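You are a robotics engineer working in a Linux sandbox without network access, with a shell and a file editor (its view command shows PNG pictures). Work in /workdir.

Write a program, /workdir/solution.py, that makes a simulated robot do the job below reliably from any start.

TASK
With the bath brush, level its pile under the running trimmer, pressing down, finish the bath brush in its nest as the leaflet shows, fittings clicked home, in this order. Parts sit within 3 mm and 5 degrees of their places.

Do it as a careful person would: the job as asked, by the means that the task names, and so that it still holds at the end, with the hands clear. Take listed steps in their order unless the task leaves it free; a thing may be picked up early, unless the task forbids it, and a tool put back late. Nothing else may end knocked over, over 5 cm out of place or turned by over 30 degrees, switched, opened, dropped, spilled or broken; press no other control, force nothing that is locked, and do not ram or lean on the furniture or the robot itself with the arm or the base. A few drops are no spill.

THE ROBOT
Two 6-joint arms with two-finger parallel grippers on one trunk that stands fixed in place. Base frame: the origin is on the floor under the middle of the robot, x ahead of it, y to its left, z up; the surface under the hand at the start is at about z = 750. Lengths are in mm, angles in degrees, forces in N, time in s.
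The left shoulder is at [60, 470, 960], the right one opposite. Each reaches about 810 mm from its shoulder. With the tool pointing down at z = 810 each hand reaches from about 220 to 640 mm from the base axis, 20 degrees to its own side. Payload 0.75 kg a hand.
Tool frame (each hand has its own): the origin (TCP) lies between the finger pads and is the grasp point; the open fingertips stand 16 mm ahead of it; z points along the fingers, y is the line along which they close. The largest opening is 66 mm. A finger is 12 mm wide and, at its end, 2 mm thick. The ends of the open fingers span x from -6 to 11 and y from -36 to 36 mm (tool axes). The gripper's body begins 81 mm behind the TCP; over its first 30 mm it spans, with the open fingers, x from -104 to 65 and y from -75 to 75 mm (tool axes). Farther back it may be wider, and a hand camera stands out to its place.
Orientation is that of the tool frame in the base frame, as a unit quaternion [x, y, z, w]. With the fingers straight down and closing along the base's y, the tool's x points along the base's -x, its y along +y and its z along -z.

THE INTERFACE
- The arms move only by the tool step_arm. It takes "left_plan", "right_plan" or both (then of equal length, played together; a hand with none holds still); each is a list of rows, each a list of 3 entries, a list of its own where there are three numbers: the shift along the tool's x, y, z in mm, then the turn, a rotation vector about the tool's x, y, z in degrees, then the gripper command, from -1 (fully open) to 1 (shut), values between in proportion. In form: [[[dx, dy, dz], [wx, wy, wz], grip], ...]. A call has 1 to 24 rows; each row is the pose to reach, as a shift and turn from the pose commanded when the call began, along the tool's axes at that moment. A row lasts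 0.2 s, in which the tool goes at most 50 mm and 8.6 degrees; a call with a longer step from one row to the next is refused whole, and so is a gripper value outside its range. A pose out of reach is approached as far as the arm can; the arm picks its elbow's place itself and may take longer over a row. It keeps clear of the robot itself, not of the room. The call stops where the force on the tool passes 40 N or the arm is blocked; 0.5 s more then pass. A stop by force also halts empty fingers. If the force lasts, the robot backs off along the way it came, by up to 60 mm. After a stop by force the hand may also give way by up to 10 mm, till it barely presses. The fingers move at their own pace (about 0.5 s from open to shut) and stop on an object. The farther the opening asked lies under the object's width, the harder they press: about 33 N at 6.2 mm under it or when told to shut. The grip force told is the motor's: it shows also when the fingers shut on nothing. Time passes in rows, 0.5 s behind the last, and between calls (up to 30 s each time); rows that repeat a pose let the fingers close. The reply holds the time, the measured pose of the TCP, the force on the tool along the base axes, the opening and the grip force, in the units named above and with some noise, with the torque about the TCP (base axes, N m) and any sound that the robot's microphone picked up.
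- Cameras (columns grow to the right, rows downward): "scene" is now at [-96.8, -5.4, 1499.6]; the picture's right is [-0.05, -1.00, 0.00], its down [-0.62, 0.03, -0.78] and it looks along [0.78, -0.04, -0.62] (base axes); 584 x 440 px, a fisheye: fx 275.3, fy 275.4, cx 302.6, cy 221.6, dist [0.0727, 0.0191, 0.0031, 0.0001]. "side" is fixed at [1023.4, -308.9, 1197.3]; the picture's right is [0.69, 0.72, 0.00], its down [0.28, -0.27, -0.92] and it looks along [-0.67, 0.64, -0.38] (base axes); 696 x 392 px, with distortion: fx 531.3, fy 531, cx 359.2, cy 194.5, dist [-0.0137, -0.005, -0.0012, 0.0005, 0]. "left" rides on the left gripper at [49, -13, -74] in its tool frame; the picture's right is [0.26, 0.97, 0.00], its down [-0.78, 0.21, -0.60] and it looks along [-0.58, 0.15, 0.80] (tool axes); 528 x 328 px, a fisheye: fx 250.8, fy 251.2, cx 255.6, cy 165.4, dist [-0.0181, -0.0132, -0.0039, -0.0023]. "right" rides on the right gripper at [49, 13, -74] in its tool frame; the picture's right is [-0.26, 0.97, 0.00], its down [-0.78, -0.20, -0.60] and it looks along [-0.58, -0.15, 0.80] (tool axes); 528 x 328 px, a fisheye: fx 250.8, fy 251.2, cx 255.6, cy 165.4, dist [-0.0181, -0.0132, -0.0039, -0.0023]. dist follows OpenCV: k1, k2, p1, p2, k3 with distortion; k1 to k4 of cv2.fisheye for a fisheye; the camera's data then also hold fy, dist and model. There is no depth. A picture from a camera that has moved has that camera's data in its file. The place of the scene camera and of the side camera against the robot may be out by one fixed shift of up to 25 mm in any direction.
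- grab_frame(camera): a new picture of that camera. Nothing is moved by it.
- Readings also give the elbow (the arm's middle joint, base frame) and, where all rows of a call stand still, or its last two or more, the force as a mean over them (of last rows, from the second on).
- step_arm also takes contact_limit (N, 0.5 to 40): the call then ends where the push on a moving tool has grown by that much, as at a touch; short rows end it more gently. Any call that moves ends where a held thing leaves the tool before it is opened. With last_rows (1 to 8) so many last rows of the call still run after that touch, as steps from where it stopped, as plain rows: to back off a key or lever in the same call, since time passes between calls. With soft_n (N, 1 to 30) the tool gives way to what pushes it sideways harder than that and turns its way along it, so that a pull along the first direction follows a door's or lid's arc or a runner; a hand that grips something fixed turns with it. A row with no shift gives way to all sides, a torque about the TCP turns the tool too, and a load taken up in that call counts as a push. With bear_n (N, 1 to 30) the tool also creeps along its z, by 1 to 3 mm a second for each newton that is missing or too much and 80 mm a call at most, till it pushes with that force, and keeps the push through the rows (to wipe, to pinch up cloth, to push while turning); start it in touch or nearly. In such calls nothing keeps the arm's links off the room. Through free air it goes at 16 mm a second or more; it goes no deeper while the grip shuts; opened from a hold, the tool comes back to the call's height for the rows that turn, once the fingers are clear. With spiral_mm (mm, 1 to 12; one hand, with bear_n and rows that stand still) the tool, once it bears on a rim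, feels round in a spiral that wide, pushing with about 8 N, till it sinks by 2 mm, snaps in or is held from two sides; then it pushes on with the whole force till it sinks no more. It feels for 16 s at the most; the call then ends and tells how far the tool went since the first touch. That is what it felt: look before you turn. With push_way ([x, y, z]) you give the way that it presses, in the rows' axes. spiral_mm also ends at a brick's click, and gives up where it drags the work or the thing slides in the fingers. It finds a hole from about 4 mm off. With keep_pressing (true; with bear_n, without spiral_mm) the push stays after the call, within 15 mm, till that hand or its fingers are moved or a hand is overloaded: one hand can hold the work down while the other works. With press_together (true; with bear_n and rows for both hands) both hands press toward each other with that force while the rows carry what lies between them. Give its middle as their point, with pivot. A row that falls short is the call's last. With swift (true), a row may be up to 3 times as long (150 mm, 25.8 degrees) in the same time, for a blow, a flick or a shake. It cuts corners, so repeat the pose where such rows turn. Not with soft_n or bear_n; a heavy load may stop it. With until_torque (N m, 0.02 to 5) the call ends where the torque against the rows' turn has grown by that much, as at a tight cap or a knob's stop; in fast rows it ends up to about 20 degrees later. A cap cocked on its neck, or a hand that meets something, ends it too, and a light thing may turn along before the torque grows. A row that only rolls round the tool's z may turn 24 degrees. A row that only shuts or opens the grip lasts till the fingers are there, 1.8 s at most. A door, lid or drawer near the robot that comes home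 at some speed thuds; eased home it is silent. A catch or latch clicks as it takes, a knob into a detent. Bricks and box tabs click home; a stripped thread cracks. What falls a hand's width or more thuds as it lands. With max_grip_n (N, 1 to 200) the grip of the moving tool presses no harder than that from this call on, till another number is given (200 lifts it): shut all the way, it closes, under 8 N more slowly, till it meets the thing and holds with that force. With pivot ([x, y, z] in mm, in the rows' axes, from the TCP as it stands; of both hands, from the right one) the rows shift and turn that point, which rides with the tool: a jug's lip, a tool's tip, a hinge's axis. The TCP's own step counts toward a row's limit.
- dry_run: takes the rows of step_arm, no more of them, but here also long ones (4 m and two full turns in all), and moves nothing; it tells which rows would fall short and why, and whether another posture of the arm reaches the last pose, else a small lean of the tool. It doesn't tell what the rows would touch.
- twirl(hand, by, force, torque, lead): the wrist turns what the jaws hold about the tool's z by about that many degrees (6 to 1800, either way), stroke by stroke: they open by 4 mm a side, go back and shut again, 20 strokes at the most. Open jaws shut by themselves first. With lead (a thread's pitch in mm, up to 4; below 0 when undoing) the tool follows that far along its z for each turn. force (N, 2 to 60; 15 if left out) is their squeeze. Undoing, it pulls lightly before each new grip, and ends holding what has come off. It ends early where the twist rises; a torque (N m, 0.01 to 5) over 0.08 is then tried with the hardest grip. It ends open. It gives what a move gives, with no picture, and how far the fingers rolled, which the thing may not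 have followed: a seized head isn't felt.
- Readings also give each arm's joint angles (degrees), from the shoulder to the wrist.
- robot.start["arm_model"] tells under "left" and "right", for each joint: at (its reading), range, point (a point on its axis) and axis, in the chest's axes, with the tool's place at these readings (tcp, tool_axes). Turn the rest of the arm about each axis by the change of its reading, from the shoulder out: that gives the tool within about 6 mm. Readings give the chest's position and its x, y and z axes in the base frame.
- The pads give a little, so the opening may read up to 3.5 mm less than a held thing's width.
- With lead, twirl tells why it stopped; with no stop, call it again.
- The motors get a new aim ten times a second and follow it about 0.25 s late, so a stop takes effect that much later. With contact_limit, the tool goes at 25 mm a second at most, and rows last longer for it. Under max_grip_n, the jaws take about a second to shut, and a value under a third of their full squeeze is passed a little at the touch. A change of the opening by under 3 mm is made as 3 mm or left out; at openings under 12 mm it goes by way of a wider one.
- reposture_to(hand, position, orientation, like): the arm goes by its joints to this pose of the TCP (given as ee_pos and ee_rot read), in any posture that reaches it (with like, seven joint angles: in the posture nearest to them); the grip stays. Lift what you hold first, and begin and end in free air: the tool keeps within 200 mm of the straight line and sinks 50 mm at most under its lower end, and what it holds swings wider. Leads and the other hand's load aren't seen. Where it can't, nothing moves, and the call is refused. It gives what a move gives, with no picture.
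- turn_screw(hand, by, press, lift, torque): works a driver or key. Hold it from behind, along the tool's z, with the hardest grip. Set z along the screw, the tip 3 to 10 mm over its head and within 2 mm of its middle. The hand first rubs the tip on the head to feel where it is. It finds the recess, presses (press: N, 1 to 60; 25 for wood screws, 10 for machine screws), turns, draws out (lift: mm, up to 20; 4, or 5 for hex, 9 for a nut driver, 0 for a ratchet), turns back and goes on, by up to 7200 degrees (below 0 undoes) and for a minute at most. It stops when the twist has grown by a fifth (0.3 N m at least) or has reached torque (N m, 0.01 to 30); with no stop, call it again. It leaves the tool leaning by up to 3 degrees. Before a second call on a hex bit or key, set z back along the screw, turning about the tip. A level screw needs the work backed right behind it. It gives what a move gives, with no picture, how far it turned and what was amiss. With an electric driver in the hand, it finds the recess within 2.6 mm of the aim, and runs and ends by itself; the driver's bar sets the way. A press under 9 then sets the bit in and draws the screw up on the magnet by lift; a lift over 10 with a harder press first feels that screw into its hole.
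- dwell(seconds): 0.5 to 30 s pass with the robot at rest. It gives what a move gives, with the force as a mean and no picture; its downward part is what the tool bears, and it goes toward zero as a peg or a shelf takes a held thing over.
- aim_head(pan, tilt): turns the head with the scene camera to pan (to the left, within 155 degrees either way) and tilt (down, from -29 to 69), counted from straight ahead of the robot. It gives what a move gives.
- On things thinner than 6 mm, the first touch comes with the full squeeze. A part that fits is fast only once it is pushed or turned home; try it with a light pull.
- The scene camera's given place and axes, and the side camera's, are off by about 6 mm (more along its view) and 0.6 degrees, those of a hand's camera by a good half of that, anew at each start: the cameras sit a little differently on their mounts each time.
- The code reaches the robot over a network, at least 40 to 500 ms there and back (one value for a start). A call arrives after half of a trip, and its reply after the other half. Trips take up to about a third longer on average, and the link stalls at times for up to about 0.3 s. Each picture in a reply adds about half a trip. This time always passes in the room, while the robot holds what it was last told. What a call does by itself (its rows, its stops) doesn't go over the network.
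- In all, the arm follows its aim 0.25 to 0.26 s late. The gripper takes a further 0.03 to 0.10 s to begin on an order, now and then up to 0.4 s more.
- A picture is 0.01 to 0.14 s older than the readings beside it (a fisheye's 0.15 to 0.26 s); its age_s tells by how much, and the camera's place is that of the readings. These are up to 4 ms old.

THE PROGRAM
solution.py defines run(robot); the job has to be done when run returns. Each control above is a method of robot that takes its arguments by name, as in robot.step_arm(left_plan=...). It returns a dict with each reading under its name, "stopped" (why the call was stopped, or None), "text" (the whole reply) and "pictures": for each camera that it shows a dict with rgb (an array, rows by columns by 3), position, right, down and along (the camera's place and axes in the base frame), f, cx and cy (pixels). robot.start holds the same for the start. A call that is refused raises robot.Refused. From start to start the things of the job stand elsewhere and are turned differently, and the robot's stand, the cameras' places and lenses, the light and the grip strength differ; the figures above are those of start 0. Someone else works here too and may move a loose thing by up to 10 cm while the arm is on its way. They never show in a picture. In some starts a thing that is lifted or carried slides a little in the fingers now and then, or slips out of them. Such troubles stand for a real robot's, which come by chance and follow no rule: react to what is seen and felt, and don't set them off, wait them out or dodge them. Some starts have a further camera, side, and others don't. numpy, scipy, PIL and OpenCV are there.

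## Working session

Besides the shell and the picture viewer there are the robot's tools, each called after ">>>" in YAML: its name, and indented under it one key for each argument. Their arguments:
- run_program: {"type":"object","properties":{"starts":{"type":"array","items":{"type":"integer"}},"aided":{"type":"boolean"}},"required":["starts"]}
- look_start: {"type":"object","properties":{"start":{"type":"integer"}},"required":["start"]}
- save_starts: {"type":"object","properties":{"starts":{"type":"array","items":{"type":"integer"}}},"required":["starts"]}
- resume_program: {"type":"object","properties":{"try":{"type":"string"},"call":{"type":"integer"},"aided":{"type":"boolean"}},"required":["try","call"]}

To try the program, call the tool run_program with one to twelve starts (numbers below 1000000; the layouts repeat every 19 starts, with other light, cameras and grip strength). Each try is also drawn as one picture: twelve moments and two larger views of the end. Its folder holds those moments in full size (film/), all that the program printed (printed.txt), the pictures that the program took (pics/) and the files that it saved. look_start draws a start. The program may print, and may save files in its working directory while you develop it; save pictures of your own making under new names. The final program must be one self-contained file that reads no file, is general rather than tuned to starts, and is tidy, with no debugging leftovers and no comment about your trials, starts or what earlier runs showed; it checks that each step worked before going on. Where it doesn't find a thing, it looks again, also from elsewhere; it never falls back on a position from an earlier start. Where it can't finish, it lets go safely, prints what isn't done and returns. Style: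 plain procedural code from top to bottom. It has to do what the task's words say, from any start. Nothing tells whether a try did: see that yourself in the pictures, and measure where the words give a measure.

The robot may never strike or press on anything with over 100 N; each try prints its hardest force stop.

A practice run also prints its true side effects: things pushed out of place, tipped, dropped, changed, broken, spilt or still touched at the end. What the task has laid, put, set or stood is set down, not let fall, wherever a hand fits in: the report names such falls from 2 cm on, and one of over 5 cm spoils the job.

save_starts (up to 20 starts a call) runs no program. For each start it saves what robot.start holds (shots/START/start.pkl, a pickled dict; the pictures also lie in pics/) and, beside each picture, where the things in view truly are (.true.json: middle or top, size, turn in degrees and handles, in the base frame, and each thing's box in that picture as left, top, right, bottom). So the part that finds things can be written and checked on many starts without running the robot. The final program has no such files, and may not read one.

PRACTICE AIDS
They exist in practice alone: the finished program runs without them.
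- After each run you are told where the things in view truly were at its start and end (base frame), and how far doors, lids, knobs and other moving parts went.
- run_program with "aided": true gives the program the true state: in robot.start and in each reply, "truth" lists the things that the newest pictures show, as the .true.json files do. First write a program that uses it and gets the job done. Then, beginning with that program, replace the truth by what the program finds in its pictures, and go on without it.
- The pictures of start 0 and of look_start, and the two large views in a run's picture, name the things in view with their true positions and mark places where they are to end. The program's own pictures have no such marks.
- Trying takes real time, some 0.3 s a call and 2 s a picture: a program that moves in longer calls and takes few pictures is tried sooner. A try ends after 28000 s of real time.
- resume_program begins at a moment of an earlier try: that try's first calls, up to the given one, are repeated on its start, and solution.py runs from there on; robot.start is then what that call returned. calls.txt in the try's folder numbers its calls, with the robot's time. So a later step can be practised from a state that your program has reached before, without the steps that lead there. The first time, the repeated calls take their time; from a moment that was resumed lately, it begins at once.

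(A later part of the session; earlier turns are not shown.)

>>> run_program:
  starts: [247,248,249,250,252,253,254,256,257,261,262,264]
  aided: true

```text
start 247: the program ran to its end; ended at 549 s after 377 calls; force stops 0; side effects: bath eyelet is still touched; bath grip is still touched; picture: runs/045_start247/film.png
truly, at the start (base frame, mm): bath brush middle [465.0, 252.0, 789.0], turned -89.0 degrees; work board middle [414.0, 163.0, 762.0], turned -89.0 degrees; wooden grip middle [362.0, 17.0, 771.0], turned -89.0 degrees; brass rivet middle [431.0, 69.0, 780.0], turned -89.0 degrees; brass rivet middle [432.0, 19.0, 780.0], turned -89.0 degrees; brass rivet middle [432.0, -31.0, 780.0], turned -89.0 degrees; red thumb pad middle [486.0, 69.0, 776.0], turned -89.0 degrees; steel eyelet middle [487.0, 19.0, 777.0], turned -89.0 degrees; white hanging loop middle [487.0, -31.0, 784.0], turned -89.0 degrees; rough brush middle [646.0, 331.0, 911.0], turned 60.0 degrees; rough brush middle [644.0, 330.0, 865.0], turned 10.0 degrees; rough brush middle [642.0, 329.0, 819.0], turned -40.0 degrees; trimmed brush middle [637.0, 516.0, 869.0], turned 21.0 degrees; clamp screw middle [772.0, 363.0, 1052.0], turned to 180.0 degrees (shut 0.0, open 180.0); rough brush middle [598.0, 205.0, 773.0], turned 0.0 degrees; rough brush middle [639.0, 328.0, 773.0], turned -90.0 degrees
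truly, at the end (base frame, mm): bath brush middle [358.0, 252.0, 789.0], turned -89.0 degrees; work board middle [414.0, 164.0, 762.0], turned -89.0 degrees; wooden grip middle [359.0, 205.0, 789.0], turned -88.0 degrees; brass rivet middle [358.0, 232.0, 786.0], turned -73.0 degrees; brass rivet middle [359.0, 205.0, 786.0], turned -87.0 degrees; brass rivet middle [360.0, 177.0, 786.0], turned -89.0 degrees; red thumb pad middle [358.0, 265.0, 782.0], turned -134.0 degrees; steel eyelet middle [359.0, 153.0, 796.0], turned -121.0 degrees; white hanging loop middle [487.0, -31.0, 784.0], turned -89.0 degrees; rough brush middle [598.0, 205.0, 773.0], turned 0.0 degrees; fibre wad middle [593.0, 87.0, 754.0]; fibre wad middle [583.0, 38.0, 754.0]; fibre wad middle [631.0, 128.0, 755.0]; matted fibre clump middle [630.0, 67.0, 761.0], turned -90.0 degrees; matted fibre clump middle [631.0, 11.0, 757.0], turned -90.0 degrees; matted fibre clump middle [651.0, 59.0, 763.0], turned -90.0 degrees
truly, parts that move: clamp screw turns from 0 (shut) to 180 (open) degrees: 180 at the start, 180 to 180 on the way, 180 at the end; sanding drum turns from 0 (shut) to 360 (open) degrees: 340944 at the start, 340944 to 550839 on the way, 550839 at the end; trimmer head slides from -6 (shut) to 10 (open) mm: -0 at the start, -0 to -0 on the way, -0 at the end

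start 248: the program ran to its end; ended at 721 s after 404 calls; force stops 0; side effects: none; picture: runs/045_start248/film.png
truly, at the start (base frame, mm): bath brush middle [374.0, 158.0, 789.0], turned -89.0 degrees; work board middle [323.0, 70.0, 762.0], turned -89.0 degrees; wooden grip middle [269.0, -76.0, 771.0], turned -89.0 degrees; brass rivet middle [339.0, -25.0, 780.0], turned -89.0 degrees; brass rivet middle [339.0, -75.0, 780.0], turned -89.0 degrees; brass rivet middle [340.0, -125.0, 780.0], turned -89.0 degrees; red thumb pad middle [394.0, -25.0, 776.0], turned -89.0 degrees; steel eyelet middle [394.0, -75.0, 777.0], turned -89.0 degrees; white hanging loop middle [395.0, -125.0, 784.0], turned -89.0 degrees; rough brush middle [546.0, 231.0, 911.0], turned 60.0 degrees; rough brush middle [544.0, 230.0, 865.0], turned 10.0 degrees; rough brush middle [542.0, 229.0, 819.0], turned -40.0 degrees; rough brush middle [502.0, 106.0, 773.0], turned -5.0 degrees; rough brush middle [539.0, 228.0, 773.0], turned -90.0 degrees; trimmed brush middle [537.0, 416.0, 869.0], turned 21.0 degrees; trimmed brush middle [536.0, 415.0, 835.0], turned -16.0 degrees
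truly, at the end (base frame, mm): bath brush middle [267.0, 158.0, 789.0], turned -90.0 degrees; work board middle [323.0, 70.0, 762.0], turned -89.0 degrees; wooden grip middle [267.0, 111.0, 789.0], turned -90.0 degrees; brass rivet middle [267.0, 138.0, 786.0], turned -88.0 degrees; brass rivet middle [267.0, 111.0, 786.0], turned -61.0 degrees; brass rivet middle [267.0, 83.0, 786.0], turned -75.0 degrees; red thumb pad middle [267.0, 171.0, 782.0], turned -120.0 degrees; steel eyelet middle [268.0, 53.0, 778.0], turned -74.0 degrees; white hanging loop middle [268.0, 53.0, 794.0], turned -90.0 degrees
truly, parts that move: clamp screw turns from 0 (shut) to 180 (open) degrees: 180 at the start, 180 to 180 on the way, 180 at the end; sanding drum turns from 0 (shut) to 360 (open) degrees: 349383 at the start, 349383 to 777264 on the way, 777264 at the end; trimmer head slides from -6 (shut) to 10 (open) mm: -0 at the start, -0 to -0 on the way, -0 at the end

start 249: the program ran to its end; ended at 178 s after 129 calls; force stops 0; side effects: none; picture: runs/045_start249/film.png
truly, at the start (base frame, mm): bath brush middle [417.0, 127.0, 789.0], turned -91.0 degrees; work board middle [363.0, 40.0, 762.0], turned -91.0 degrees; wooden grip middle [304.0, -104.0, 771.0], turned -91.0 degrees; brass rivet middle [375.0, -55.0, 780.0], turned -91.0 degrees; brass rivet middle [374.0, -105.0, 780.0], turned -91.0 degrees; brass rivet middle [373.0, -155.0, 780.0], turned -91.0 degrees; red thumb pad middle [430.0, -57.0, 776.0], turned -91.0 degrees; steel eyelet middle [429.0, -106.0, 777.0], turned -91.0 degrees; white hanging loop middle [428.0, -157.0, 784.0], turned -91.0 degrees; rough brush middle [596.0, 181.0, 911.0], turned 60.0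 degrees; rough brush middle [594.0, 180.0, 865.0], turned 10.0 degrees; rough brush middle [592.0, 179.0, 819.0], turned -40.0 degrees; rough brush middle [575.0, 57.0, 773.0], turned 8.0 degrees; rough brush middle [589.0, 178.0, 773.0], turned -90.0 degrees; fibre wad middle [543.0, -63.0, 754.0]; fibre wad middle [581.0, -22.0, 755.0]
truly, at the end (base frame, mm): bath brush middle [710.0, 85.0, 1013.0], turned 149.0 degrees; work board middle [363.0, 40.0, 762.0], turned -91.0 degrees; wooden grip middle [304.0, -104.0, 771.0], turned -91.0 degrees; brass rivet middle [375.0, -55.0, 780.0], turned -91.0 degrees; brass rivet middle [374.0, -105.0, 780.0], turned -91.0 degrees; brass rivet middle [373.0, -155.0, 780.0], turned -91.0 degrees; red thumb pad middle [430.0, -57.0, 776.0], turned -91.0 degrees; steel eyelet middle [429.0, -106.0, 777.0], turned -91.0 degrees; white hanging loop middle [428.0, -157.0, 784.0], turned -91.0 degrees; clamp screw middle [722.0, 213.0, 1052.0], turned to 180.0 degrees (shut 0.0, open 180.0); rough brush middle [596.0, 181.0, 911.0], turned 60.0 degrees; dark fibre wad middle [789.0, 153.0, 1001.0]; rough brush middle [594.0, 180.0, 865.0], turned 10.0 degrees; dark fibre wad middle [846.0, 129.0, 1000.0]; rough brush middle [592.0, 179.0, 819.0], turned -40.0 degrees; sanding drum middle [885.0, 57.0, 1044.0], turned to 532723.3 degrees (shut 0.0, open 360.0)
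truly, parts that move: clamp screw turns from 0 (shut) to 180 (open) degrees: 180 at the start, 180 to 180 on the way, 180 at the end; sanding drum turns from 0 (shut) to 360 (open) degrees: 271277 at the start, 271277 to 532723 on the way, 532723 at the end; trimmer head slides from -6 (shut) to 10 (open) mm: -0 at the start, -0 to -0 on the way, -0 at the end

start 250: the program ran to its end; ended at 142 s after 107 calls; force stops 1, the hardest at 40 N; side effects: bath brush is still touched; picture: runs/045_start250/film.png
truly, at the start (base frame, mm): bath brush middle [403.0, 164.0, 789.0], turned -89.0 degrees; work board middle [352.0, 76.0, 762.0], turned -89.0 degrees; wooden grip middle [300.0, -70.0, 771.0], turned -89.0 degrees; brass rivet middle [369.0, -19.0, 780.0], turned -89.0 degrees; brass rivet middle [370.0, -69.0, 780.0], turned -89.0 degrees; brass rivet middle [371.0, -119.0, 780.0], turned -89.0 degrees; red thumb pad middle [424.0, -18.0, 776.0], turned -89.0 degrees; steel eyelet middle [425.0, -68.0, 777.0], turned -89.0 degrees; white hanging loop middle [426.0, -119.0, 784.0], turned -89.0 degrees; rough brush middle [596.0, 231.0, 911.0], turned 60.0 degrees; rough brush middle [594.0, 230.0, 865.0], turned 10.0 degrees; rough brush middle [592.0, 229.0, 819.0], turned -40.0 degrees; rough brush middle [563.0, 106.0, 773.0], turned 2.0 degrees; rough brush middle [589.0, 228.0, 773.0], turned -90.0 degrees; fibre wad middle [543.0, -13.0, 754.0]; fibre wad middle [581.0, 28.0, 755.0]
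truly, at the end (base frame, mm): bath brush middle [798.0, 118.0, 1013.0], turned 153.0 degrees; work board middle [352.0, 76.0, 762.0], turned -89.0 degrees; wooden grip middle [300.0, -70.0, 771.0], turned -89.0 degrees; brass rivet middle [369.0, -19.0, 780.0], turned -89.0 degrees; brass rivet middle [370.0, -69.0, 780.0], turned -89.0 degrees; brass rivet middle [371.0, -119.0, 780.0], turned -89.0 degrees; red thumb pad middle [424.0, -18.0, 776.0], turned -89.0 degrees; steel eyelet middle [425.0, -68.0, 777.0], turned -89.0 degrees; white hanging loop middle [426.0, -119.0, 784.0], turned -89.0 degrees; dark fibre wad middle [784.0, 174.0, 1001.0]; clamp screw middle [722.0, 263.0, 1052.0], turned to 180.0 degrees (shut 0.0, open 180.0); rough brush middle [596.0, 231.0, 911.0], turned 60.0 degrees; rough brush middle [594.0, 230.0, 865.0], turned 10.0 degrees; sanding drum middle [885.0, 107.0, 1044.0], turned to 431635.1 degrees (shut 0.0, open 360.0); trimmer head middle [893.0, 201.0, 1062.0], slid to -0.0 (shut -6.0, open 10.0); rough brush middle [592.0, 229.0, 819.0], turned -40.0 degrees
truly, parts that move: clamp screw turns from 0 (shut) to 180 (open) degrees: 180 at the start, 180 to 180 on the way, 180 at the end; sanding drum turns from 0 (shut) to 360 (open) degrees: 286167 at the start, 286167 to 431635 on the way, 431635 at the end; trimmer head slides from -6 (shut) to 10 (open) mm: -0 at the start, -0 to -0 on the way, -0 at the end

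start 252: the program ran to its end; ended at 162 s after 110 calls; force stops 1, the hardest at 40 N; side effects: bath brush is still touched; bath leaflet is still touched; picture: runs/045_start252/film.png
truly, at the start (base frame, mm): bath brush middle [447.0, 31.0, 789.0], turned -89.0 degrees; work board middle [397.0, -58.0, 762.0], turned -89.0 degrees; wooden grip middle [345.0, -204.0, 771.0], turned -89.0 degrees; brass rivet middle [414.0, -153.0, 780.0], turned -89.0 degrees; brass rivet middle [415.0, -203.0, 780.0], turned -89.0 degrees; brass rivet middle [416.0, -253.0, 780.0], turned -89.0 degrees; red thumb pad middle [469.0, -151.0, 776.0], turned -89.0 degrees; steel eyelet middle [470.0, -201.0, 777.0], turned -89.0 degrees; white hanging loop middle [471.0, -252.0, 784.0], turned -89.0 degrees; fibre wad middle [583.0, -162.0, 754.0]; fibre wad middle [643.0, -236.0, 756.0]; matted fibre clump middle [631.0, -189.0, 757.0], turned -90.0 degrees; fibre wad middle [653.0, -281.0, 757.0]; fibre wad middle [593.0, -113.0, 754.0]; rough brush middle [646.0, 131.0, 911.0], turned 60.0 degrees; matted fibre clump middle [630.0, -133.0, 761.0], turned -90.0 degrees
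truly, at the end (base frame, mm): bath brush middle [864.0, 39.0, 1015.0], turned 146.0 degrees; work board middle [397.0, -58.0, 762.0], turned -89.0 degrees; wooden grip middle [345.0, -204.0, 771.0], turned -89.0 degrees; brass rivet middle [414.0, -153.0, 780.0], turned -89.0 degrees; brass rivet middle [415.0, -203.0, 780.0], turned -89.0 degrees; brass rivet middle [416.0, -253.0, 780.0], turned -89.0 degrees; red thumb pad middle [469.0, -151.0, 776.0], turned -89.0 degrees; steel eyelet middle [470.0, -201.0, 777.0], turned -89.0 degrees; white hanging loop middle [471.0, -252.0, 784.0], turned -89.0 degrees; clamp screw middle [772.0, 163.0, 1052.0], turned to 180.0 degrees (shut 0.0, open 180.0); rough brush middle [646.0, 131.0, 911.0], turned 60.0 degrees; rough brush middle [644.0, 130.0, 865.0], turned 10.0 degrees; trimmer head middle [943.0, 101.0, 1062.0], slid to -0.0 (shut -6.0, open 10.0); dark fibre wad middle [952.0, 59.0, 1001.0]; sanding drum middle [935.0, 6.0, 1044.0], turned to 488716.6 degrees (shut 0.0, open 360.0); rough brush middle [642.0, 129.0, 819.0], turned -40.0 degrees
truly, parts that move: clamp screw turns from 0 (shut) to 180 (open) degrees: 180 at the start, 180 to 180 on the way, 180 at the end; trimmer head slides from -6 (shut) to 10 (open) mm: -0 at the start, -0 to -0 on the way, -0 at the end; sanding drum turns from 0 (shut) to 360 (open) degrees: 310531 at the start, 310531 to 488717 on the way, 488717 at the end

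start 253: the program ran to its end; ended at 166 s after 105 calls; force stops 1, the hardest at 40 N; side effects: bath brush is still touched; picture: runs/045_start253/film.png
truly, at the start (base frame, mm): bath brush middle [445.0, 157.0, 789.0], turned -89.0 degrees; work board middle [394.0, 68.0, 762.0], turned -89.0 degrees; wooden grip middle [341.0, -77.0, 771.0], turned -89.0 degrees; brass rivet middle [410.0, -26.0, 780.0], turned -89.0 degrees; brass rivet middle [411.0, -76.0, 780.0], turned -89.0 degrees; brass rivet middle [411.0, -126.0, 780.0], turned -89.0 degrees; red thumb pad middle [465.0, -26.0, 776.0], turned -89.0 degrees; steel eyelet middle [466.0, -76.0, 777.0], turned -89.0 degrees; white hanging loop middle [466.0, -126.0, 784.0], turned -89.0 degrees; rough brush middle [646.0, 231.0, 911.0], turned 60.0 degrees; fibre wad middle [583.0, -62.0, 754.0]; rough brush middle [644.0, 230.0, 865.0], turned 10.0 degrees; fibre wad middle [593.0, -13.0, 754.0]; rough brush middle [598.0, 105.0, 773.0], turned 0.0 degrees; matted fibre clump middle [631.0, -89.0, 757.0], turned -90.0 degrees; rough brush middle [642.0, 229.0, 819.0], turned -40.0 degrees
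truly, at the end (base frame, mm): bath brush middle [853.0, 123.0, 1013.0], turned 152.0 degrees; work board middle [394.0, 68.0, 762.0], turned -89.0 degrees; wooden grip middle [341.0, -77.0, 771.0], turned -89.0 degrees; brass rivet middle [410.0, -26.0, 780.0], turned -89.0 degrees; brass rivet middle [411.0, -76.0, 780.0], turned -89.0 degrees; brass rivet middle [411.0, -126.0, 780.0], turned -89.0 degrees; red thumb pad middle [465.0, -26.0, 776.0], turned -89.0 degrees; steel eyelet middle [466.0, -76.0, 777.0], turned -89.0 degrees; white hanging loop middle [466.0, -126.0, 784.0], turned -89.0 degrees; clamp screw middle [772.0, 263.0, 1052.0], turned to 180.0 degrees (shut 0.0, open 180.0); dark fibre wad middle [778.0, 52.0, 1001.0]; rough brush middle [646.0, 231.0, 911.0], turned 60.0 degrees; dark fibre wad middle [907.0, 195.0, 1000.0]; rough brush middle [644.0, 230.0, 865.0], turned 10.0 degrees; trimmer head middle [943.0, 201.0, 1062.0], slid to -0.0 (shut -6.0, open 10.0); sanding drum middle [935.0, 107.0, 1044.0], turned to 498969.4 degrees (shut 0.0, open 360.0)
truly, parts that move: clamp screw turns from 0 (shut) to 180 (open) degrees: 180 at the start, 180 to 180 on the way, 180 at the end; trimmer head slides from -6 (shut) to 10 (open) mm: -0 at the start, -0 to -0 on the way, -0 at the end; sanding drum turns from 0 (shut) to 360 (open) degrees: 382877 at the start, 382877 to 498969 on the way, 498969 at the end

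start 254: the program ran to its end; ended at 72 s after 51 calls; force stops 0; side effects: none; picture: runs/045_start254/film.png
truly, at the start (base frame, mm): bath brush middle [453.0, 113.0, 789.0], turned -92.0 degrees; work board middle [398.0, 27.0, 762.0], turned -92.0 degrees; wooden grip middle [339.0, -117.0, 771.0], turned -92.0 degrees; brass rivet middle [410.0, -69.0, 780.0], turned -92.0 degrees; brass rivet middle [409.0, -119.0, 780.0], turned -92.0 degrees; brass rivet middle [407.0, -169.0, 780.0], turned -92.0 degrees; red thumb pad middle [465.0, -70.0, 776.0], turned -92.0 degrees; steel eyelet middle [464.0, -120.0, 777.0], turned -92.0 degrees; white hanging loop middle [462.0, -171.0, 784.0], turned -92.0 degrees; rough brush middle [583.0, 55.0, 773.0], turned 3.0 degrees; rough brush middle [646.0, 181.0, 911.0], turned 60.0 degrees; rough brush middle [644.0, 180.0, 865.0], turned 10.0 degrees; rough brush middle [642.0, 179.0, 819.0], turned -40.0 degrees; fibre wad middle [583.0, -112.0, 754.0]; fibre wad middle [593.0, -63.0, 754.0]; rough brush middle [639.0, 178.0, 773.0], turned -90.0 degrees
truly, at the end (base frame, mm): bath brush middle [389.0, 51.0, 789.0], turned 154.0 degrees; work board middle [398.0, 27.0, 762.0], turned -92.0 degrees; wooden grip middle [339.0, -117.0, 771.0], turned -92.0 degrees; brass rivet middle [410.0, -69.0, 780.0], turned -92.0 degrees; brass rivet middle [409.0, -119.0, 780.0], turned -92.0 degrees; brass rivet middle [407.0, -169.0, 780.0], turned -92.0 degrees; red thumb pad middle [465.0, -70.0, 776.0], turned -92.0 degrees; steel eyelet middle [464.0, -120.0, 777.0], turned -92.0 degrees; white hanging loop middle [462.0, -171.0, 784.0], turned -92.0 degrees; rough brush middle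 [583.0, 55.0, 773.0], turned 3.0 degrees; fibre wad middle [593.0, -63.0, 754.0]; fibre wad middle [583.0, -112.0, 754.0]; fibre wad middle [631.0, -22.0, 755.0]; rough brush middle [642.0, 179.0, 819.0], turned -40.0 degrees; rough brush middle [644.0, 180.0, 865.0], turned 10.0 degrees; matted fibre clump middle [630.0, -83.0, 761.0], turned -90.0 degrees

start 256: the program ran to its end; ended at 155 s after 107 calls; force stops 1, the hardest at 40 N; side effects: bath brush is still touched; picture: runs/045_start256/film.png
truly, at the start (base frame, mm): bath brush middle [371.0, 226.0, 789.0], turned -91.0 degrees; work board middle [318.0, 139.0, 762.0], turned -91.0 degrees; wooden grip middle [261.0, -5.0, 771.0], turned -91.0 degrees; brass rivet middle [332.0, 44.0, 780.0], turned -91.0 degrees; brass rivet middle [331.0, -6.0, 780.0], turned -91.0 degrees; brass rivet middle [330.0, -56.0, 780.0], turned -91.0 degrees; red thumb pad middle [387.0, 43.0, 776.0], turned -91.0 degrees; steel eyelet middle [386.0, -7.0, 777.0], turned -91.0 degrees; white hanging loop middle [385.0, -58.0, 784.0], turned -91.0 degrees; rough brush middle [546.0, 281.0, 911.0], turned 60.0 degrees; rough brush middle [544.0, 280.0, 865.0], turned 10.0 degrees; rough brush middle [542.0, 279.0, 819.0], turned -40.0 degrees; clamp screw middle [672.0, 313.0, 1052.0], turned to 180.0 degrees (shut 0.0, open 180.0); trimmed brush middle [537.0, 466.0, 869.0], turned 21.0 degrees; rough brush middle [539.0, 278.0, 773.0], turned -90.0 degrees; dark fibre wad middle [686.0, 184.0, 1001.0]
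truly, at the end (base frame, mm): bath brush middle [753.0, 170.0, 1014.0], turned 150.0 degrees; work board middle [318.0, 139.0, 762.0], turned -91.0 degrees; wooden grip middle [261.0, -5.0, 771.0], turned -91.0 degrees; brass rivet middle [332.0, 44.0, 780.0], turned -91.0 degrees; brass rivet middle [331.0, -6.0, 780.0], turned -91.0 degrees; brass rivet middle [330.0, -56.0, 780.0], turned -91.0 degrees; red thumb pad middle [387.0, 43.0, 776.0], turned -91.0 degrees; steel eyelet middle [386.0, -7.0, 777.0], turned -91.0 degrees; white hanging loop middle [385.0, -58.0, 784.0], turned -91.0 degrees; dark fibre wad middle [722.0, 241.0, 1001.0]; clamp screw middle [672.0, 313.0, 1052.0], turned to 180.0 degrees (shut 0.0, open 180.0); dark fibre wad middle [812.0, 212.0, 1000.0]; rough brush middle [546.0, 281.0, 911.0], turned 60.0 degrees; sanding drum middle [835.0, 157.0, 1044.0], turned to 466598.0 degrees (shut 0.0, open 360.0); trimmer head middle [843.0, 251.0, 1062.0], slid to -0.0 (shut -6.0, open 10.0); rough brush middle [544.0, 280.0, 865.0], turned 10.0 degrees
truly, parts that move: clamp screw turns from 0 (shut) to 180 (open) degrees: 180 at the start, 180 to 180 on the way, 180 at the end; sanding drum turns from 0 (shut) to 360 (open) degrees: 288874 at the start, 288874 to 466598 on the way, 466598 at the end; trimmer head slides from -6 (shut) to 10 (open) mm: -0 at the start, -0 to -0 on the way, -0 at the end

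start 257: the program ran to its end; ended at 115 s after 81 calls; force stops 0; side effects: none; picture: runs/045_start257/film.png
truly, at the start (base frame, mm): bath brush middle [444.0, 102.0, 789.0], turned -89.0 degrees; work board middle [394.0, 13.0, 762.0], turned -89.0 degrees; wooden grip middle [340.0, -133.0, 771.0], turned -89.0 degrees; brass rivet middle [410.0, -82.0, 780.0], turned -89.0 degrees; brass rivet middle [410.0, -132.0, 780.0], turned -89.0 degrees; brass rivet middle [411.0, -182.0, 780.0], turned -89.0 degrees; red thumb pad middle [465.0, -81.0, 776.0], turned -89.0 degrees; steel eyelet middle [465.0, -131.0, 777.0], turned -89.0 degrees; white hanging loop middle [466.0, -181.0, 784.0], turned -89.0 degrees; fibre wad middle [653.0, -231.0, 757.0]; fibre wad middle [583.0, -112.0, 754.0]; fibre wad middle [643.0, -186.0, 756.0]; rough brush middle [646.0, 181.0, 911.0], turned 60.0 degrees; matted fibre clump middle [631.0, -139.0, 757.0], turned -90.0 degrees; matted fibre clump middle [700.0, -298.0, 773.0], turned -90.0 degrees; matted fibre clump middle [695.0, -247.0, 766.0], turned -90.0 degrees
truly, at the end (base frame, mm): bath brush middle [728.0, 149.0, 1013.0], turned 155.0 degrees; work board middle [394.0, 13.0, 762.0], turned -89.0 degrees; wooden grip middle [340.0, -133.0, 771.0], turned -89.0 degrees; brass rivet middle [410.0, -82.0, 780.0], turned -89.0 degrees; brass rivet middle [410.0, -132.0, 780.0], turned -89.0 degrees; brass rivet middle [411.0, -182.0, 780.0], turned -89.0 degrees; red thumb pad middle [465.0, -81.0, 776.0], turned -89.0 degrees; steel eyelet middle [465.0, -131.0, 777.0], turned -89.0 degrees; white hanging loop middle [466.0, -181.0, 784.0], turned -89.0 degrees; clamp screw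 middle [772.0, 213.0, 1052.0], turned to 180.0 degrees (shut 0.0, open 180.0); rough brush middle [646.0, 181.0, 911.0], turned 60.0 degrees; rough brush middle [644.0, 180.0, 865.0], turned 10.0 degrees; dark fibre wad middle [839.0, 65.0, 1001.0]; dark fibre wad middle [882.0, 116.0, 1000.0]; rough brush middle [642.0, 179.0, 819.0], turned -40.0 degrees; trimmer head middle [943.0, 151.0, 1062.0], slid to -0.0 (shut -6.0, open 10.0)
truly, parts that move: clamp screw turns from 0 (shut) to 180 (open) degrees: 180 at the start, 180 to 180 on the way, 180 at the end; trimmer head slides from -6 (shut) to 10 (open) mm: -0 at the start, -0 to -0 on the way, -0 at the end

start 261: the program ran to its end; ended at 183 s after 107 calls; force stops 1, the hardest at 40 N; side effects: bath brush is still touched; picture: runs/045_start261/film.png
truly, at the start (base frame, mm): bath brush middle [416.0, 61.0, 789.0], turned -88.0 degrees; work board middle [366.0, -29.0, 762.0], turned -88.0 degrees; wooden grip middle [315.0, -175.0, 771.0], turned -88.0 degrees; brass rivet middle [384.0, -123.0, 780.0], turned -88.0 degrees; brass rivet middle [385.0, -173.0, 780.0], turned -88.0 degrees; brass rivet middle [387.0, -223.0, 780.0], turned -88.0 degrees; red thumb pad middle [439.0, -122.0, 776.0], turned -88.0 degrees; steel eyelet middle [440.0, -172.0, 777.0], turned -88.0 degrees; white hanging loop middle [442.0, -222.0, 784.0], turned -88.0 degrees; rough brush middle [596.0, 181.0, 911.0], turned 60.0 degrees; rough brush middle [556.0, 57.0, 773.0], turned -2.0 degrees; rough brush middle [594.0, 180.0, 865.0], turned 10.0 degrees; rough brush middle [592.0, 179.0, 819.0], turned -40.0 degrees; fibre wad middle [543.0, -63.0, 754.0]; fibre wad middle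 [581.0, -22.0, 755.0]; fibre wad middle [533.0, -112.0, 754.0]
truly, at the end (base frame, mm): bath brush middle [811.0, 78.0, 1013.0], turned 146.0 degrees; work board middle [366.0, -29.0, 762.0], turned -88.0 degrees; wooden grip middle [315.0, -175.0, 771.0], turned -88.0 degrees; brass rivet middle [384.0, -123.0, 780.0], turned -88.0 degrees; brass rivet middle [385.0, -173.0, 780.0], turned -88.0 degrees; brass rivet middle [387.0, -223.0, 780.0], turned -88.0 degrees; red thumb pad middle [439.0, -122.0, 776.0], turned -88.0 degrees; steel eyelet middle [440.0, -172.0, 777.0], turned -88.0 degrees; white hanging loop middle [442.0, -222.0, 784.0], turned -88.0 degrees; dark fibre wad middle [798.0, 138.0, 1001.0]; clamp screw middle [722.0, 213.0, 1052.0], turned to 180.0 degrees (shut 0.0, open 180.0); dark fibre wad middle [866.0, 134.0, 1000.0]; rough brush middle [596.0, 181.0, 911.0], turned 60.0 degrees; trimmer head middle [893.0, 151.0, 1062.0], slid to -0.0 (shut -6.0, open 10.0); sanding drum middle [885.0, 57.0, 1044.0], turned to 547209.2 degrees (shut 0.0, open 360.0); rough brush middle [594.0, 180.0, 865.0], turned 10.0 degrees
truly, parts that move: clamp screw turns from 0 (shut) to 180 (open) degrees: 180 at the start, 180 to 180 on the way, 180 at the end; sanding drum turns from 0 (shut) to 360 (open) degrees: 333859 at the start, 333859 to 547209 on the way, 547209 at the end; trimmer head slides from -6 (shut) to 10 (open) mm: -0 at the start, -0 to -0 on the way, -0 at the end

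start 262: the program ran to its end; ended at 135 s after 103 calls; force stops 1, the hardest at 40 N; side effects: bath brush is still touched; picture: runs/045_start262/film.png
truly, at the start (base frame, mm): bath brush middle [262.0, 25.0, 789.0], turned 89.0 degrees; work board middle [315.0, 112.0, 762.0], turned 89.0 degrees; wooden grip middle [372.0, 257.0, 771.0], turned 89.0 degrees; brass rivet middle [301.0, 207.0, 780.0], turned 89.0 degrees; brass rivet middle [302.0, 257.0, 780.0], turned 89.0 degrees; brass rivet middle [302.0, 307.0, 780.0], turned 89.0 degrees; red thumb pad middle [246.0, 208.0, 776.0], turned 89.0 degrees; steel eyelet middle [247.0, 258.0, 777.0], turned 89.0 degrees; white hanging loop middle [247.0, 308.0, 784.0], turned 89.0 degrees; fibre wad middle [483.0, -12.0, 754.0]; fibre wad middle [493.0, 37.0, 754.0]; rough brush middle [498.0, 151.0, 773.0], turned -2.0 degrees; matted fibre clump middle [530.0, 17.0, 761.0], turned -90.0 degrees; bath brush leaflet middle [302.0, 604.0, 883.0], turned -93.0 degrees; matted fibre clump middle [531.0, -39.0, 757.0], turned -90.0 degrees; fibre wad middle [531.0, 78.0, 755.0]
truly, at the end (base frame, mm): bath brush middle [754.0, 164.0, 1013.0], turned 149.0 degrees; work board middle [315.0, 112.0, 762.0], turned 89.0 degrees; wooden grip middle [372.0, 257.0, 771.0], turned 89.0 degrees; brass rivet middle [301.0, 207.0, 780.0], turned 89.0 degrees; brass rivet middle [302.0, 257.0, 780.0], turned 89.0 degrees; brass rivet middle [302.0, 307.0, 780.0], turned 89.0 degrees; red thumb pad middle [246.0, 208.0, 776.0], turned 89.0 degrees; steel eyelet middle [247.0, 258.0, 777.0], turned 89.0 degrees; white hanging loop middle [247.0, 308.0, 784.0], turned 89.0 degrees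; dark fibre wad middle [729.0, 233.0, 1001.0]; clamp screw middle [672.0, 313.0, 1052.0], turned to 180.0 degrees (shut 0.0, open 180.0); rough brush middle [546.0, 281.0, 911.0], turned 60.0 degrees; rough brush middle [544.0, 280.0, 865.0], turned 10.0 degrees; sanding drum middle [835.0, 157.0, 1044.0], turned to 410639.6 degrees (shut 0.0, open 360.0); trimmer head middle [843.0, 251.0, 1062.0], slid to -0.0 (shut -6.0, open 10.0); rough brush middle [542.0, 279.0, 819.0], turned -40.0 degrees
truly, parts that move: clamp screw turns from 0 (shut) to 180 (open) degrees: 180 at the start, 180 to 180 on the way, 180 at the end; sanding drum turns from 0 (shut) to 360 (open) degrees: 248727 at the start, 248727 to 410640 on the way, 410640 at the end; trimmer head slides from -6 (shut) to 10 (open) mm: -0 at the start, -0 to -0 on the way, -0 at the end

start 264: the program ran to its end; ended at 295 s after 219 calls; force stops 0; side effects: bath grip is still touched; picture: runs/045_start264/film.png
truly, at the start (base frame, mm): bath brush middle [292.0, -141.0, 789.0], turned 90.0 degrees; work board middle [344.0, -54.0, 762.0], turned 90.0 degrees; wooden grip middle [399.0, 91.0, 771.0], turned 90.0 degrees; brass rivet middle [329.0, 41.0, 780.0], turned 90.0 degrees; brass rivet middle [329.0, 91.0, 780.0], turned 90.0 degrees; brass rivet middle [330.0, 141.0, 780.0], turned 90.0 degrees; red thumb pad middle [274.0, 42.0, 776.0], turned 90.0 degrees; steel eyelet middle [274.0, 92.0, 777.0], turned 90.0 degrees; white hanging loop middle [275.0, 142.0, 784.0], turned 90.0 degrees; rough brush middle [596.0, 131.0, 911.0], turned 60.0 degrees; fibre wad middle [533.0, -162.0, 754.0]; fibre wad middle [543.0, -113.0, 754.0]; rough brush middle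 [594.0, 130.0, 865.0], turned 10.0 degrees; matted fibre clump middle [580.0, -133.0, 761.0], turned -90.0 degrees; matted fibre clump middle [581.0, -189.0, 757.0], turned -90.0 degrees; fibre wad middle [581.0, -72.0, 755.0]
truly, at the end (base frame, mm): bath brush middle [399.0, -141.0, 789.0], turned 90.0 degrees; work board middle [344.0, -54.0, 762.0], turned 90.0 degrees; wooden grip middle [402.0, -92.0, 799.0], turned 90.0 degrees; brass rivet middle [329.0, 41.0, 780.0], turned 90.0 degrees; brass rivet middle [330.0, 91.0, 780.0], turned 90.0 degrees; brass rivet middle [330.0, 141.0, 780.0], turned 90.0 degrees; red thumb pad middle [274.0, 42.0, 776.0], turned 90.0 degrees; steel eyelet middle [275.0, 92.0, 777.0], turned 90.0 degrees; white hanging loop middle [275.0, 142.0, 784.0], turned 90.0 degrees; fibre wad middle [543.0, -113.0, 754.0]; fibre wad middle [533.0, -162.0, 754.0]; matted fibre clump middle [580.0, -133.0, 761.0], turned -90.0 degrees; fibre wad middle [581.0, -72.0, 755.0]; rough brush middle [575.0, 4.0, 773.0], turned 1.0 degrees; matted fibre clump middle [581.0, -189.0, 757.0], turned -90.0 degrees; matted fibre clump middle [601.0, -141.0, 763.0], turned -90.0 degrees
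truly, parts that move: clamp screw turns from 0 (shut) to 180 (open) degrees: 180 at the start, 180 to 180 on the way, 180 at the end; sanding drum turns from 0 (shut) to 360 (open) degrees: 255293 at the start, 255293 to 609735 on the way, 609735 at the end; trimmer head slides from -6 (shut) to 10 (open) mm: -0 at the start, -0 to -0 on the way, -0 at the end
```

```bash
cd /workdir; cat > ends.sh <<'EOF'
for r in runs/$1*; do echo "${r#runs/}: $(grep -E 'RAISED|^(Trouble|Lost|[A-Za-z]*Error)|END|Not done' $r/printed.txt | head -${2:-1} | cut -c1-130 | tr '\n' ';')"; done
EOF
bash ends.sh 045; for s in 250 262; do grep -E "> (slide|stroke|sliding|take|shove)" runs/045_start$s/printed.txt | tail -n 19 | sed -E 's/ +/ /g; s/\[ /[/g; s/ \]/]/g; s/ [0-9]+s\] >//; s/\. / /g' | cut -c1-125; done
```

```text
045_start247: [377 548s] > fit_part RAISED Trouble('the left arm cannot reach');
045_start248: [404 720s] END;
045_start249: [129 177s] > let_go RAISED Lost('the brush is not where it was');
045_start250: [107 142s] > slide RAISED Trouble('the brush is held up on the trimmer');
045_start252: [110 162s] > slide RAISED Trouble('the brush is held up on the trimmer');
045_start253: [105 166s] > slide RAISED Trouble('the brush is held up on the trimmer');
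045_start254: [51 72s] > carry RAISED Trouble('the left arm was stopped on its way');
045_start256: [107 154s] > slide RAISED Trouble('the brush is held up on the trimmer');
045_start257: [81 114s] > let_go RAISED Lost('the brush is not where it was');
045_start261: [107 182s] > slide RAISED Trouble('the brush is held up on the trimmer');
045_start262: [103 135s] > slide RAISED Trouble('the brush is held up on the trimmer');
045_start264: [219 295s] > lay_grip RAISED Trouble('the grip does not sink into its bed');
[80 slide True [-142 -37.] 46.0 [-140.8 -35.1 -0.7] [-10 5 -1] 33.8 
[81 slide True [-124 -36.] 46.0 [-124.2 -35.2 -1.1] [-10 4 0] 33.8 
[82 slide True [-107 -36.] 46.0 [-105.9 -34.4 -1.3] [-10 4 0] 33.8 
[83 slide True [-91 -32.] 46.0 [-89.8 -31.2 -0.4] [-12 5 0] 33.8 TRUE [-90 -35 1.] t1
[84 slide True [-76 -23.] 46.0 [-74.3 -19.6 -0.7] [-13 6 0] 33.8 TRUE [-75 -24 0.] t0
[88 shove [-75.4 -20.5 0 0 0 151.3] TRUE [-75 -24 0.] t0
[88 sliding_grasp (38, -19) 189.0 84
[96 take left brush in hand [188.7 -0.2 13.1 120.4 -0.2 133.5] w 33.4 TRUE [741 117 1013] yaw 154.0 tilt 0 est-true [-3.2 2.6
[98 slide True [-70 -20.] 82.3 [-68.8 -17.3 -1.1] [1 -2 -4] 33.4 TRUE [-69 -21 0.] t0
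[99 slide True [-64 -16.] 82.1 [-62.4 -14.3 -1.9] [-8 2 2] 33.4 TRUE [-62 -17 0.] t0
[100 slide True [-57 -15.] 81.9 [-56.6 -15.7 -1.9] [-8 2 3] 33.4 TRUE [-57 -18 0.] t0
[101 slide True [-51 -15.] 81.7 [-50.7 -16.1 -2.] [-8 2 4] 33.4 TRUE [-51 -19 0.] t0
[102 slide True [-44 -14.] 81.5 [-44.7 -16 -1.8] [-8 2 6] 33.4 TRUE [-46 -19 0.] t0
[103 slide True [-37 -14.] 81.3 [-37.5 -16 -2.4] [-8 1 8] 33.4 TRUE [-39 -20 0.] t0
[104 slide True [-30 -13.] 81.1 [-31.2 -17.7 -2.5] [-9 1 8] 33.4 TRUE [-32 -21 0.] t0
[105 slide True [-23 -13.] 80.9 [-24.2 -16.1 -2.6] [-8 1 9] 33.4 TRUE [-26 -20 0.] t0
[106 slide True [-16 -13.] 80.7 [-17.3 -14.9 -2.4] [-8 1 9] 33.4 TRUE [-19 -19 0.] t0
[107 slide RAISED Trouble('the brush is held up on the trimmer')
[107 stroke RAISED Trouble('the brush is held up on the trimmer')
[77 slide True [-107 -36.] 44.0 [-105.9 -37.6 -0.5] [-8 5 0] 33.7 TRUE [-108 -43 0.] t0
[78 slide True [-91 -32.] 44.0 [-89.4 -32.9 -0.6] [-8 4 0] 33.7 TRUE [-91 -38 0.] t0
[79 slide True [-76 -23.] 44.0 [-75.2 -22.4 -0.6] [-10 3 0] 33.7 TRUE [-77 -26 0.] t0
[83 shove [-75.7 -23.2 0 -0 0 151.2] TRUE [-77 -26 0.] t0
[83 sliding_grasp (38, -19) 183.0 84
[90 take left brush in hand [182.9 0.2 11.2 -120.4 0.4 -133.6] w 33.7 TRUE [688 163 1013] yaw 153.0 tilt 0 est-true [-7.7 -1.
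[92 slide True [-70 -20.] 82.3 [-68.6 -16.8 -0.3] [-1 0 -3] 33.7 TRUE [-71 -21 0.] t0
[93 slide True [-64 -16.] 82.1 [-63.2 -14.3 -1.5] [-6 2 5] 33.7 TRUE [-66 -19 0.] t0
[94 slide True [-57 -15.] 81.9 [-56.9 -15.4 -1.3] [-7 1 3] 33.7 TRUE [-59 -20 0.] t0
[95 slide True [-51 -15.] 81.7 [-49.9 -14.8 -1.7] [-6 2 5] 33.7 TRUE [-52 -19 0.] t0
[96 slide True [-44 -14.] 81.5 [-43.8 -15.7 -1.9] [-6 1 8] 33.7 TRUE [-46 -20 0.] t0
[97 slide True [-37 -14.] 81.3 [-37.2 -16.5 -1.9] [-7 -1 10] 33.7 TRUE [-39 -21 0.] t0
[98 slide True [-30 -13.] 81.1 [-30.8 -15.6 -2.1] [-6 2 9] 33.7 TRUE [-34 -20 0.] t0
[99 slide True [-23 -13.] 80.9 [-23 -14.7 -2.] [-7 2 8] 33.7 TRUE [-26 -20 0.] t0
[100 slide True [-16 -13.] 80.7 [-16.2 -13.4 -2.] [-7 0 8] 33.7 TRUE [-21 -20 0.] t0
[101 slide True [-9 -13.] 80.5 [-9.8 -12.6 -2.2] [-8 2 8] 33.7 TRUE [-19 -26 0.] t0
[102 slide True [-3 -13.] 80.3 [-3.2 -13.1 -3.3] [-6 -1 7] 34.3 TRUE [-17 -32 0.] t0
[103 slide RAISED Trouble('the brush is held up on the trimmer')
[103 stroke RAISED Trouble('the brush is held up on the trimmer')
```

```bash
cd /workdir && cat > sl.sh <<'EOF'
# sl.sh run lo hi n : stroke lines with target x in lo..hi
echo == $1; grep -E "> (slide|stroke)|TEXT" runs/$1/printed.txt | sed -E 's/ +/ /g; s/\[ /[/g; s/ \]/]/g; s/ [0-9]+s\] >//; s/\. / /g; s/\.\]/]/g; s/slide //; s/True //' | awk -v lo=$2 -v hi=$3 '/stroke|TEXT|False/{print;next} {x=substr($2,2)+0; if(x>=lo&&x<=hi)print}' | head -${4:-8} | cut -c1-${5:-130}
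EOF
for s in 247 248 264 249; do bash sl.sh 045_start$s -24 12 6; done; for s in 252 253 256 261; do bash sl.sh 045_start$s -24 20 5; done
```

```text
== 045_start247
[101 [-23 -13] 74.9 [-25 -18.5 0.1] [-9 2 8] 33.7 TRUE [-28 -19 0] t0
[102 [-16 -13] 74.7 [-18.1 -18 -0] [-9 2 8] 33.7 TRUE [-21 -18 0] t0
[103 [-9 -13] 74.5 [-10.8 -15.7 -0.3] [-9 2 8] 33.7 TRUE [-15 -18 0] t0
[104 [-3 -13] 74.3 [-2.8 -14.6 -0.5] [-11 1 7] 33.7 TRUE [-7 -18 0] t0
[105 [4 -13] 74.1 [5.3 -13.3 -0.7] [-9 1 7] 33.7 TRUE [1 -16 0] t0
[106 [11 -14] 73.9 [11.9 -14.4 -0.7] [-12 2 6] 33.7 TRUE [8 -17 0] t0
== 045_start248
[99 [-23 -13] 82.9 [-23.5 -12.9 -2.7] [-8 1 9] 33.4 TRUE [-26 -18 0] t0
[100 [-16 -13] 82.7 [-15.2 -11.4 -3] [-7 3 8] 33.4 TRUE [-18 -17 0] t0
[101 [-9 -13] 82.5 [-8.8 -12.9 -3] [-8 2 6] 33.6 TRUE [-15 -26 0] t0
[102 [-3 -13] 82.3 [-2.3 -12.2 -3.2] [-9 3 8] 33.6 TRUE [-13 -33 0] t0
[103 [4 -13] 82.1 [4.4 -11.6 -3.7] [-8 1 8] 34.2 TRUE [-13 -40 0] t0
[104 [11 -14] 81.9 [11.1 -12.9 -3.9] [-7 3 8] 34.2 TRUE [-5 -40 0] t0
== 045_start264
[99 [-23 -13] 82.9 [-25.7 -15 -2.9] [-11 2 8] 33.6 TRUE [-28 -20 0] t0
[100 [-16 -13] 82.7 [-18 -13.6 -2.8] [-10 3 9] 33.6 TRUE [-20 -18 0] t0
[101 [-9 -13] 82.5 [-10.5 -13.1 -3.4] [-9 4 8] 33.6 TRUE [-17 -23 0] t0
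[102 [-3 -13] 82.3 [-3.5 -12.3 -3.6] [-10 4 8] 33.8 TRUE [-13 -25 0] t0
[103 [4 -13] 82.1 [3.3 -13.1 -3.5] [-11 4 9] 33.8 TRUE [-6 -25 0] t0
[104 [11 -14] 81.9 [9 -15.5 -3.3] [-12 2 9] 33.8 TRUE [2 -24 0] t0
== 045_start249
[105 [-23 -13] 82.9 [-22.6 -12.3 -0.8] [-5 2 9] 33.5 TRUE [-24 -14 0] t0
[106 [-16 -13] 82.7 [-16.1 -12.1 -0.8] [-7 2 10] 33.5 TRUE [-18 -17 0] t0
[107 [-9 -13] 82.5 [-10.1 -12.7 -1.7] [-9 3 9] 34.0 TRUE [-16 -23 0] t0
[108 [-3 -13] 82.3 [-2.8 -11 -2.9] [-9 2 9] 34.3 TRUE [-15 -28 0] t0
[109 False [4 -13] 82.1 [2.9 -12.7 -3.8] [-9 3 8] 35.1 TRUE [-17 -36 0] t0
[110 [-9 -13] 79.9 [-7.1 -4.4 -4.5] [6 -3 3] 34.3 TRUE [-20 -19 0] t0
== 045_start252
[103 [-23 -9] 86.9 [-22.9 -10.1 -2.6] [-12 4 9] 33.5 TRUE [-23 -14 0] t0
[104 [-16 -7] 86.7 [-15.4 -5.9 -2.8] [-10 6 7] 33.7 TRUE [-19 -14 0] t0
[105 152s] TEXT heard: thud
[105 [-10 -4] 86.5 [-8.7 -2 -3.4] [-11 7 9] 33.7 TRUE [-15 -14 0] t0
[106 [-4 -2] 86.3 [-3 -0.2 -3.4] [-11 8 8] 33.7 TRUE [-11 -13 0] t0
== 045_start253
[99 [-22 -11] 80.9 [-23.5 -12 -2.2] [-10 1 8] 33.2 TRUE [-25 -15 0] t0
[100 [-15 -9] 80.7 [-14.7 -7.8 -2.6] [-10 4 8] 33.2 TRUE [-19 -18 0] t0
[101 False [-9 -8] 80.5 [-8.1 -6 -3.5] [-10 4 8] 34.0 TRUE [-16 -22 0] t0
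[102 [-22 -11] 78.3 [-18.9 -0.9 -3.4] [9 -4 3] 33.6 TRUE [-24 -14 0] t0
[103 [-15 -9] 78.1 [-12.6 -3.1 -3.5] [-10 6 8] 33.6 TRUE [-18 -15 0] t0
== 045_start256
[100 [-23 -13] 76.9 [-23.3 -14 -2.8] [-7 1 8] 33.7 TRUE [-29 -21 0] t0
[101 [-16 -13] 76.7 [-16.9 -12.9 -2.9] [-8 2 9] 33.7 TRUE [-22 -20 0] t0
[102 [-9 -13] 76.5 [-8.7 -11.2 -3.8] [-8 1 8] 33.9 TRUE [-18 -24 0] t0
[103 [-3 -13] 76.3 [-4 -11.9 -4.4] [-7 1 7] 33.9 TRUE [-15 -25 0] t0
[104 [4 -13] 76.1 [4.5 -9.4 -5.7] [-8 3 8] 34.2 TRUE [-8 -17 0] t0
== 045_start261
[101 [-23 -13] 82.9 [-24.5 -16.2 -2.4] [-9 3 8] 33.7 TRUE [-27 -20 0] t0
[102 [-16 -13] 82.7 [-17.2 -15.2 -2.6] [-9 2 7] 33.7 TRUE [-20 -19 0] t0
[103 [-9 -13] 82.5 [-10 -14.3 -3.9] [-9 2 7] 34.0 TRUE [-19 -25 0] t0
[104 [-3 -13] 82.3 [-3.1 -14 -5.1] [-8 2 8] 34.7 TRUE [-17 -29 0] t0
[105 [4 -13] 82.1 [4.1 -13.4 -6.5] [-10 3 7] 34.3 TRUE [-11 -22 0] t0
```

```bash
cd /workdir && cat x13.py | cut -c1-220; for s in 234 236; do echo; grep -E "PROBE|P " runs/044_start$s/printed.txt | sed -E 's/ +/ /g; s/\[ /[/g; s/ \]/]/g; s/\. / /g' | cut -c1-120 | head -24; done
```

```text
def trial(robot):
    say(os.getcwd())
    wake(robot); survey(); to_trimmer()
    G, track = plan_stroke(); tilt = 180 - lean(G); G = grasp_pose((171, 0, 12), 0, 180, tilt)
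    take('left', 'brush', G, above=25)
    S['grip']['right'] = -1.0
    travel('right', viewpoint('right', put(world('trimmer'), (-40, 0, 20)), range(50, 91, 10), (8, 14), range(260, 461, 40))[1])
    look('right', 'trimmer', 'left')
    drum = [t for t in D['truth'] if t['name'] == 'sanding drum'][0]['centre']
    def head():
        B = [t for t in D['truth'] if t['name'] == 'bath brush'][0]
        return np.array(B['centre'][:2]) - drum[:2] - 77 * np.array([np.cos(B['yaw'] * RAD), np.sin(B['yaw'] * RAD)]), B
    def go(x, y, p, pitch=0, z=0):
        T = up(z) @ world('trimmer') @ outward('trimmer', x, y) @ grasp_pose((171, 0, 12), 0, 180, tilt + pitch)
        ok = _drive('left', joints_for('left', T)[None], 0.15, (0, 0, -p)); hd, B = head()
        m = put(inv(flat(*T[:3, 3], heading(T[:, 2]))), tip('left'))
        say('GO', x, p, pitch, z, 'head', hd.round(), 'z', B['centre'][2] - 1013, 'yaw', B['yaw'], 't', B['tilt'], 'len', round(norm(hd + drum[:2] - tip('left')[:2])), 'miss', m, Fr('left'), width('left'))
        if not ok: anchor('left')
        return ok
    slide(track[:3], G, 0.5)
    p = 10 if tuple(np.round(robot.start['pictures']['scene']['position'], 1)) in HI else 0.5
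    go(-60, -16, 0.5); go(-60, -16, p); go(-45, -14, p); go(-32, -12, p)
    fixes = [(p, 0, 0), (16, 0, 0), (8, 5, 0), (8, -5, 0), (0, 0, 3)]; now = (p, 0, 0); x = -32; seen = [head()[0][0]] * 2
    while head()[0][0] < 20 and x < 45:
        x += 4; ok = go(x, -12 + max(x + 20, 0) * 0.7, *now); seen.append(head()[0][0])
        if not ok or (len(seen) > 3 and seen[-1] - seen[-3] < 3):
            say('STALL'); look('right')
            x -= 40; go(x, -12, min(now[0], 8)); look('right')
            if not fixes: return
            now = fixes.pop(0); go(x, -12, *now); x += 24; go(x, -12 + max(x + 20, 0) * 0.7, *now); seen = [head()[0][0]] * 2
    look('right'); go(-60, -12, 3); look('right'); go(-25, -12, 8); go(5, -4, 8); go(22, 10, 8)
HI = [(-127.7, -7.1, 1460.7), (-140.4, -8.4, 1451.4), (-123.0, -17.1, 1466.2), (-142.8, 19.3, 1451.4)]
```

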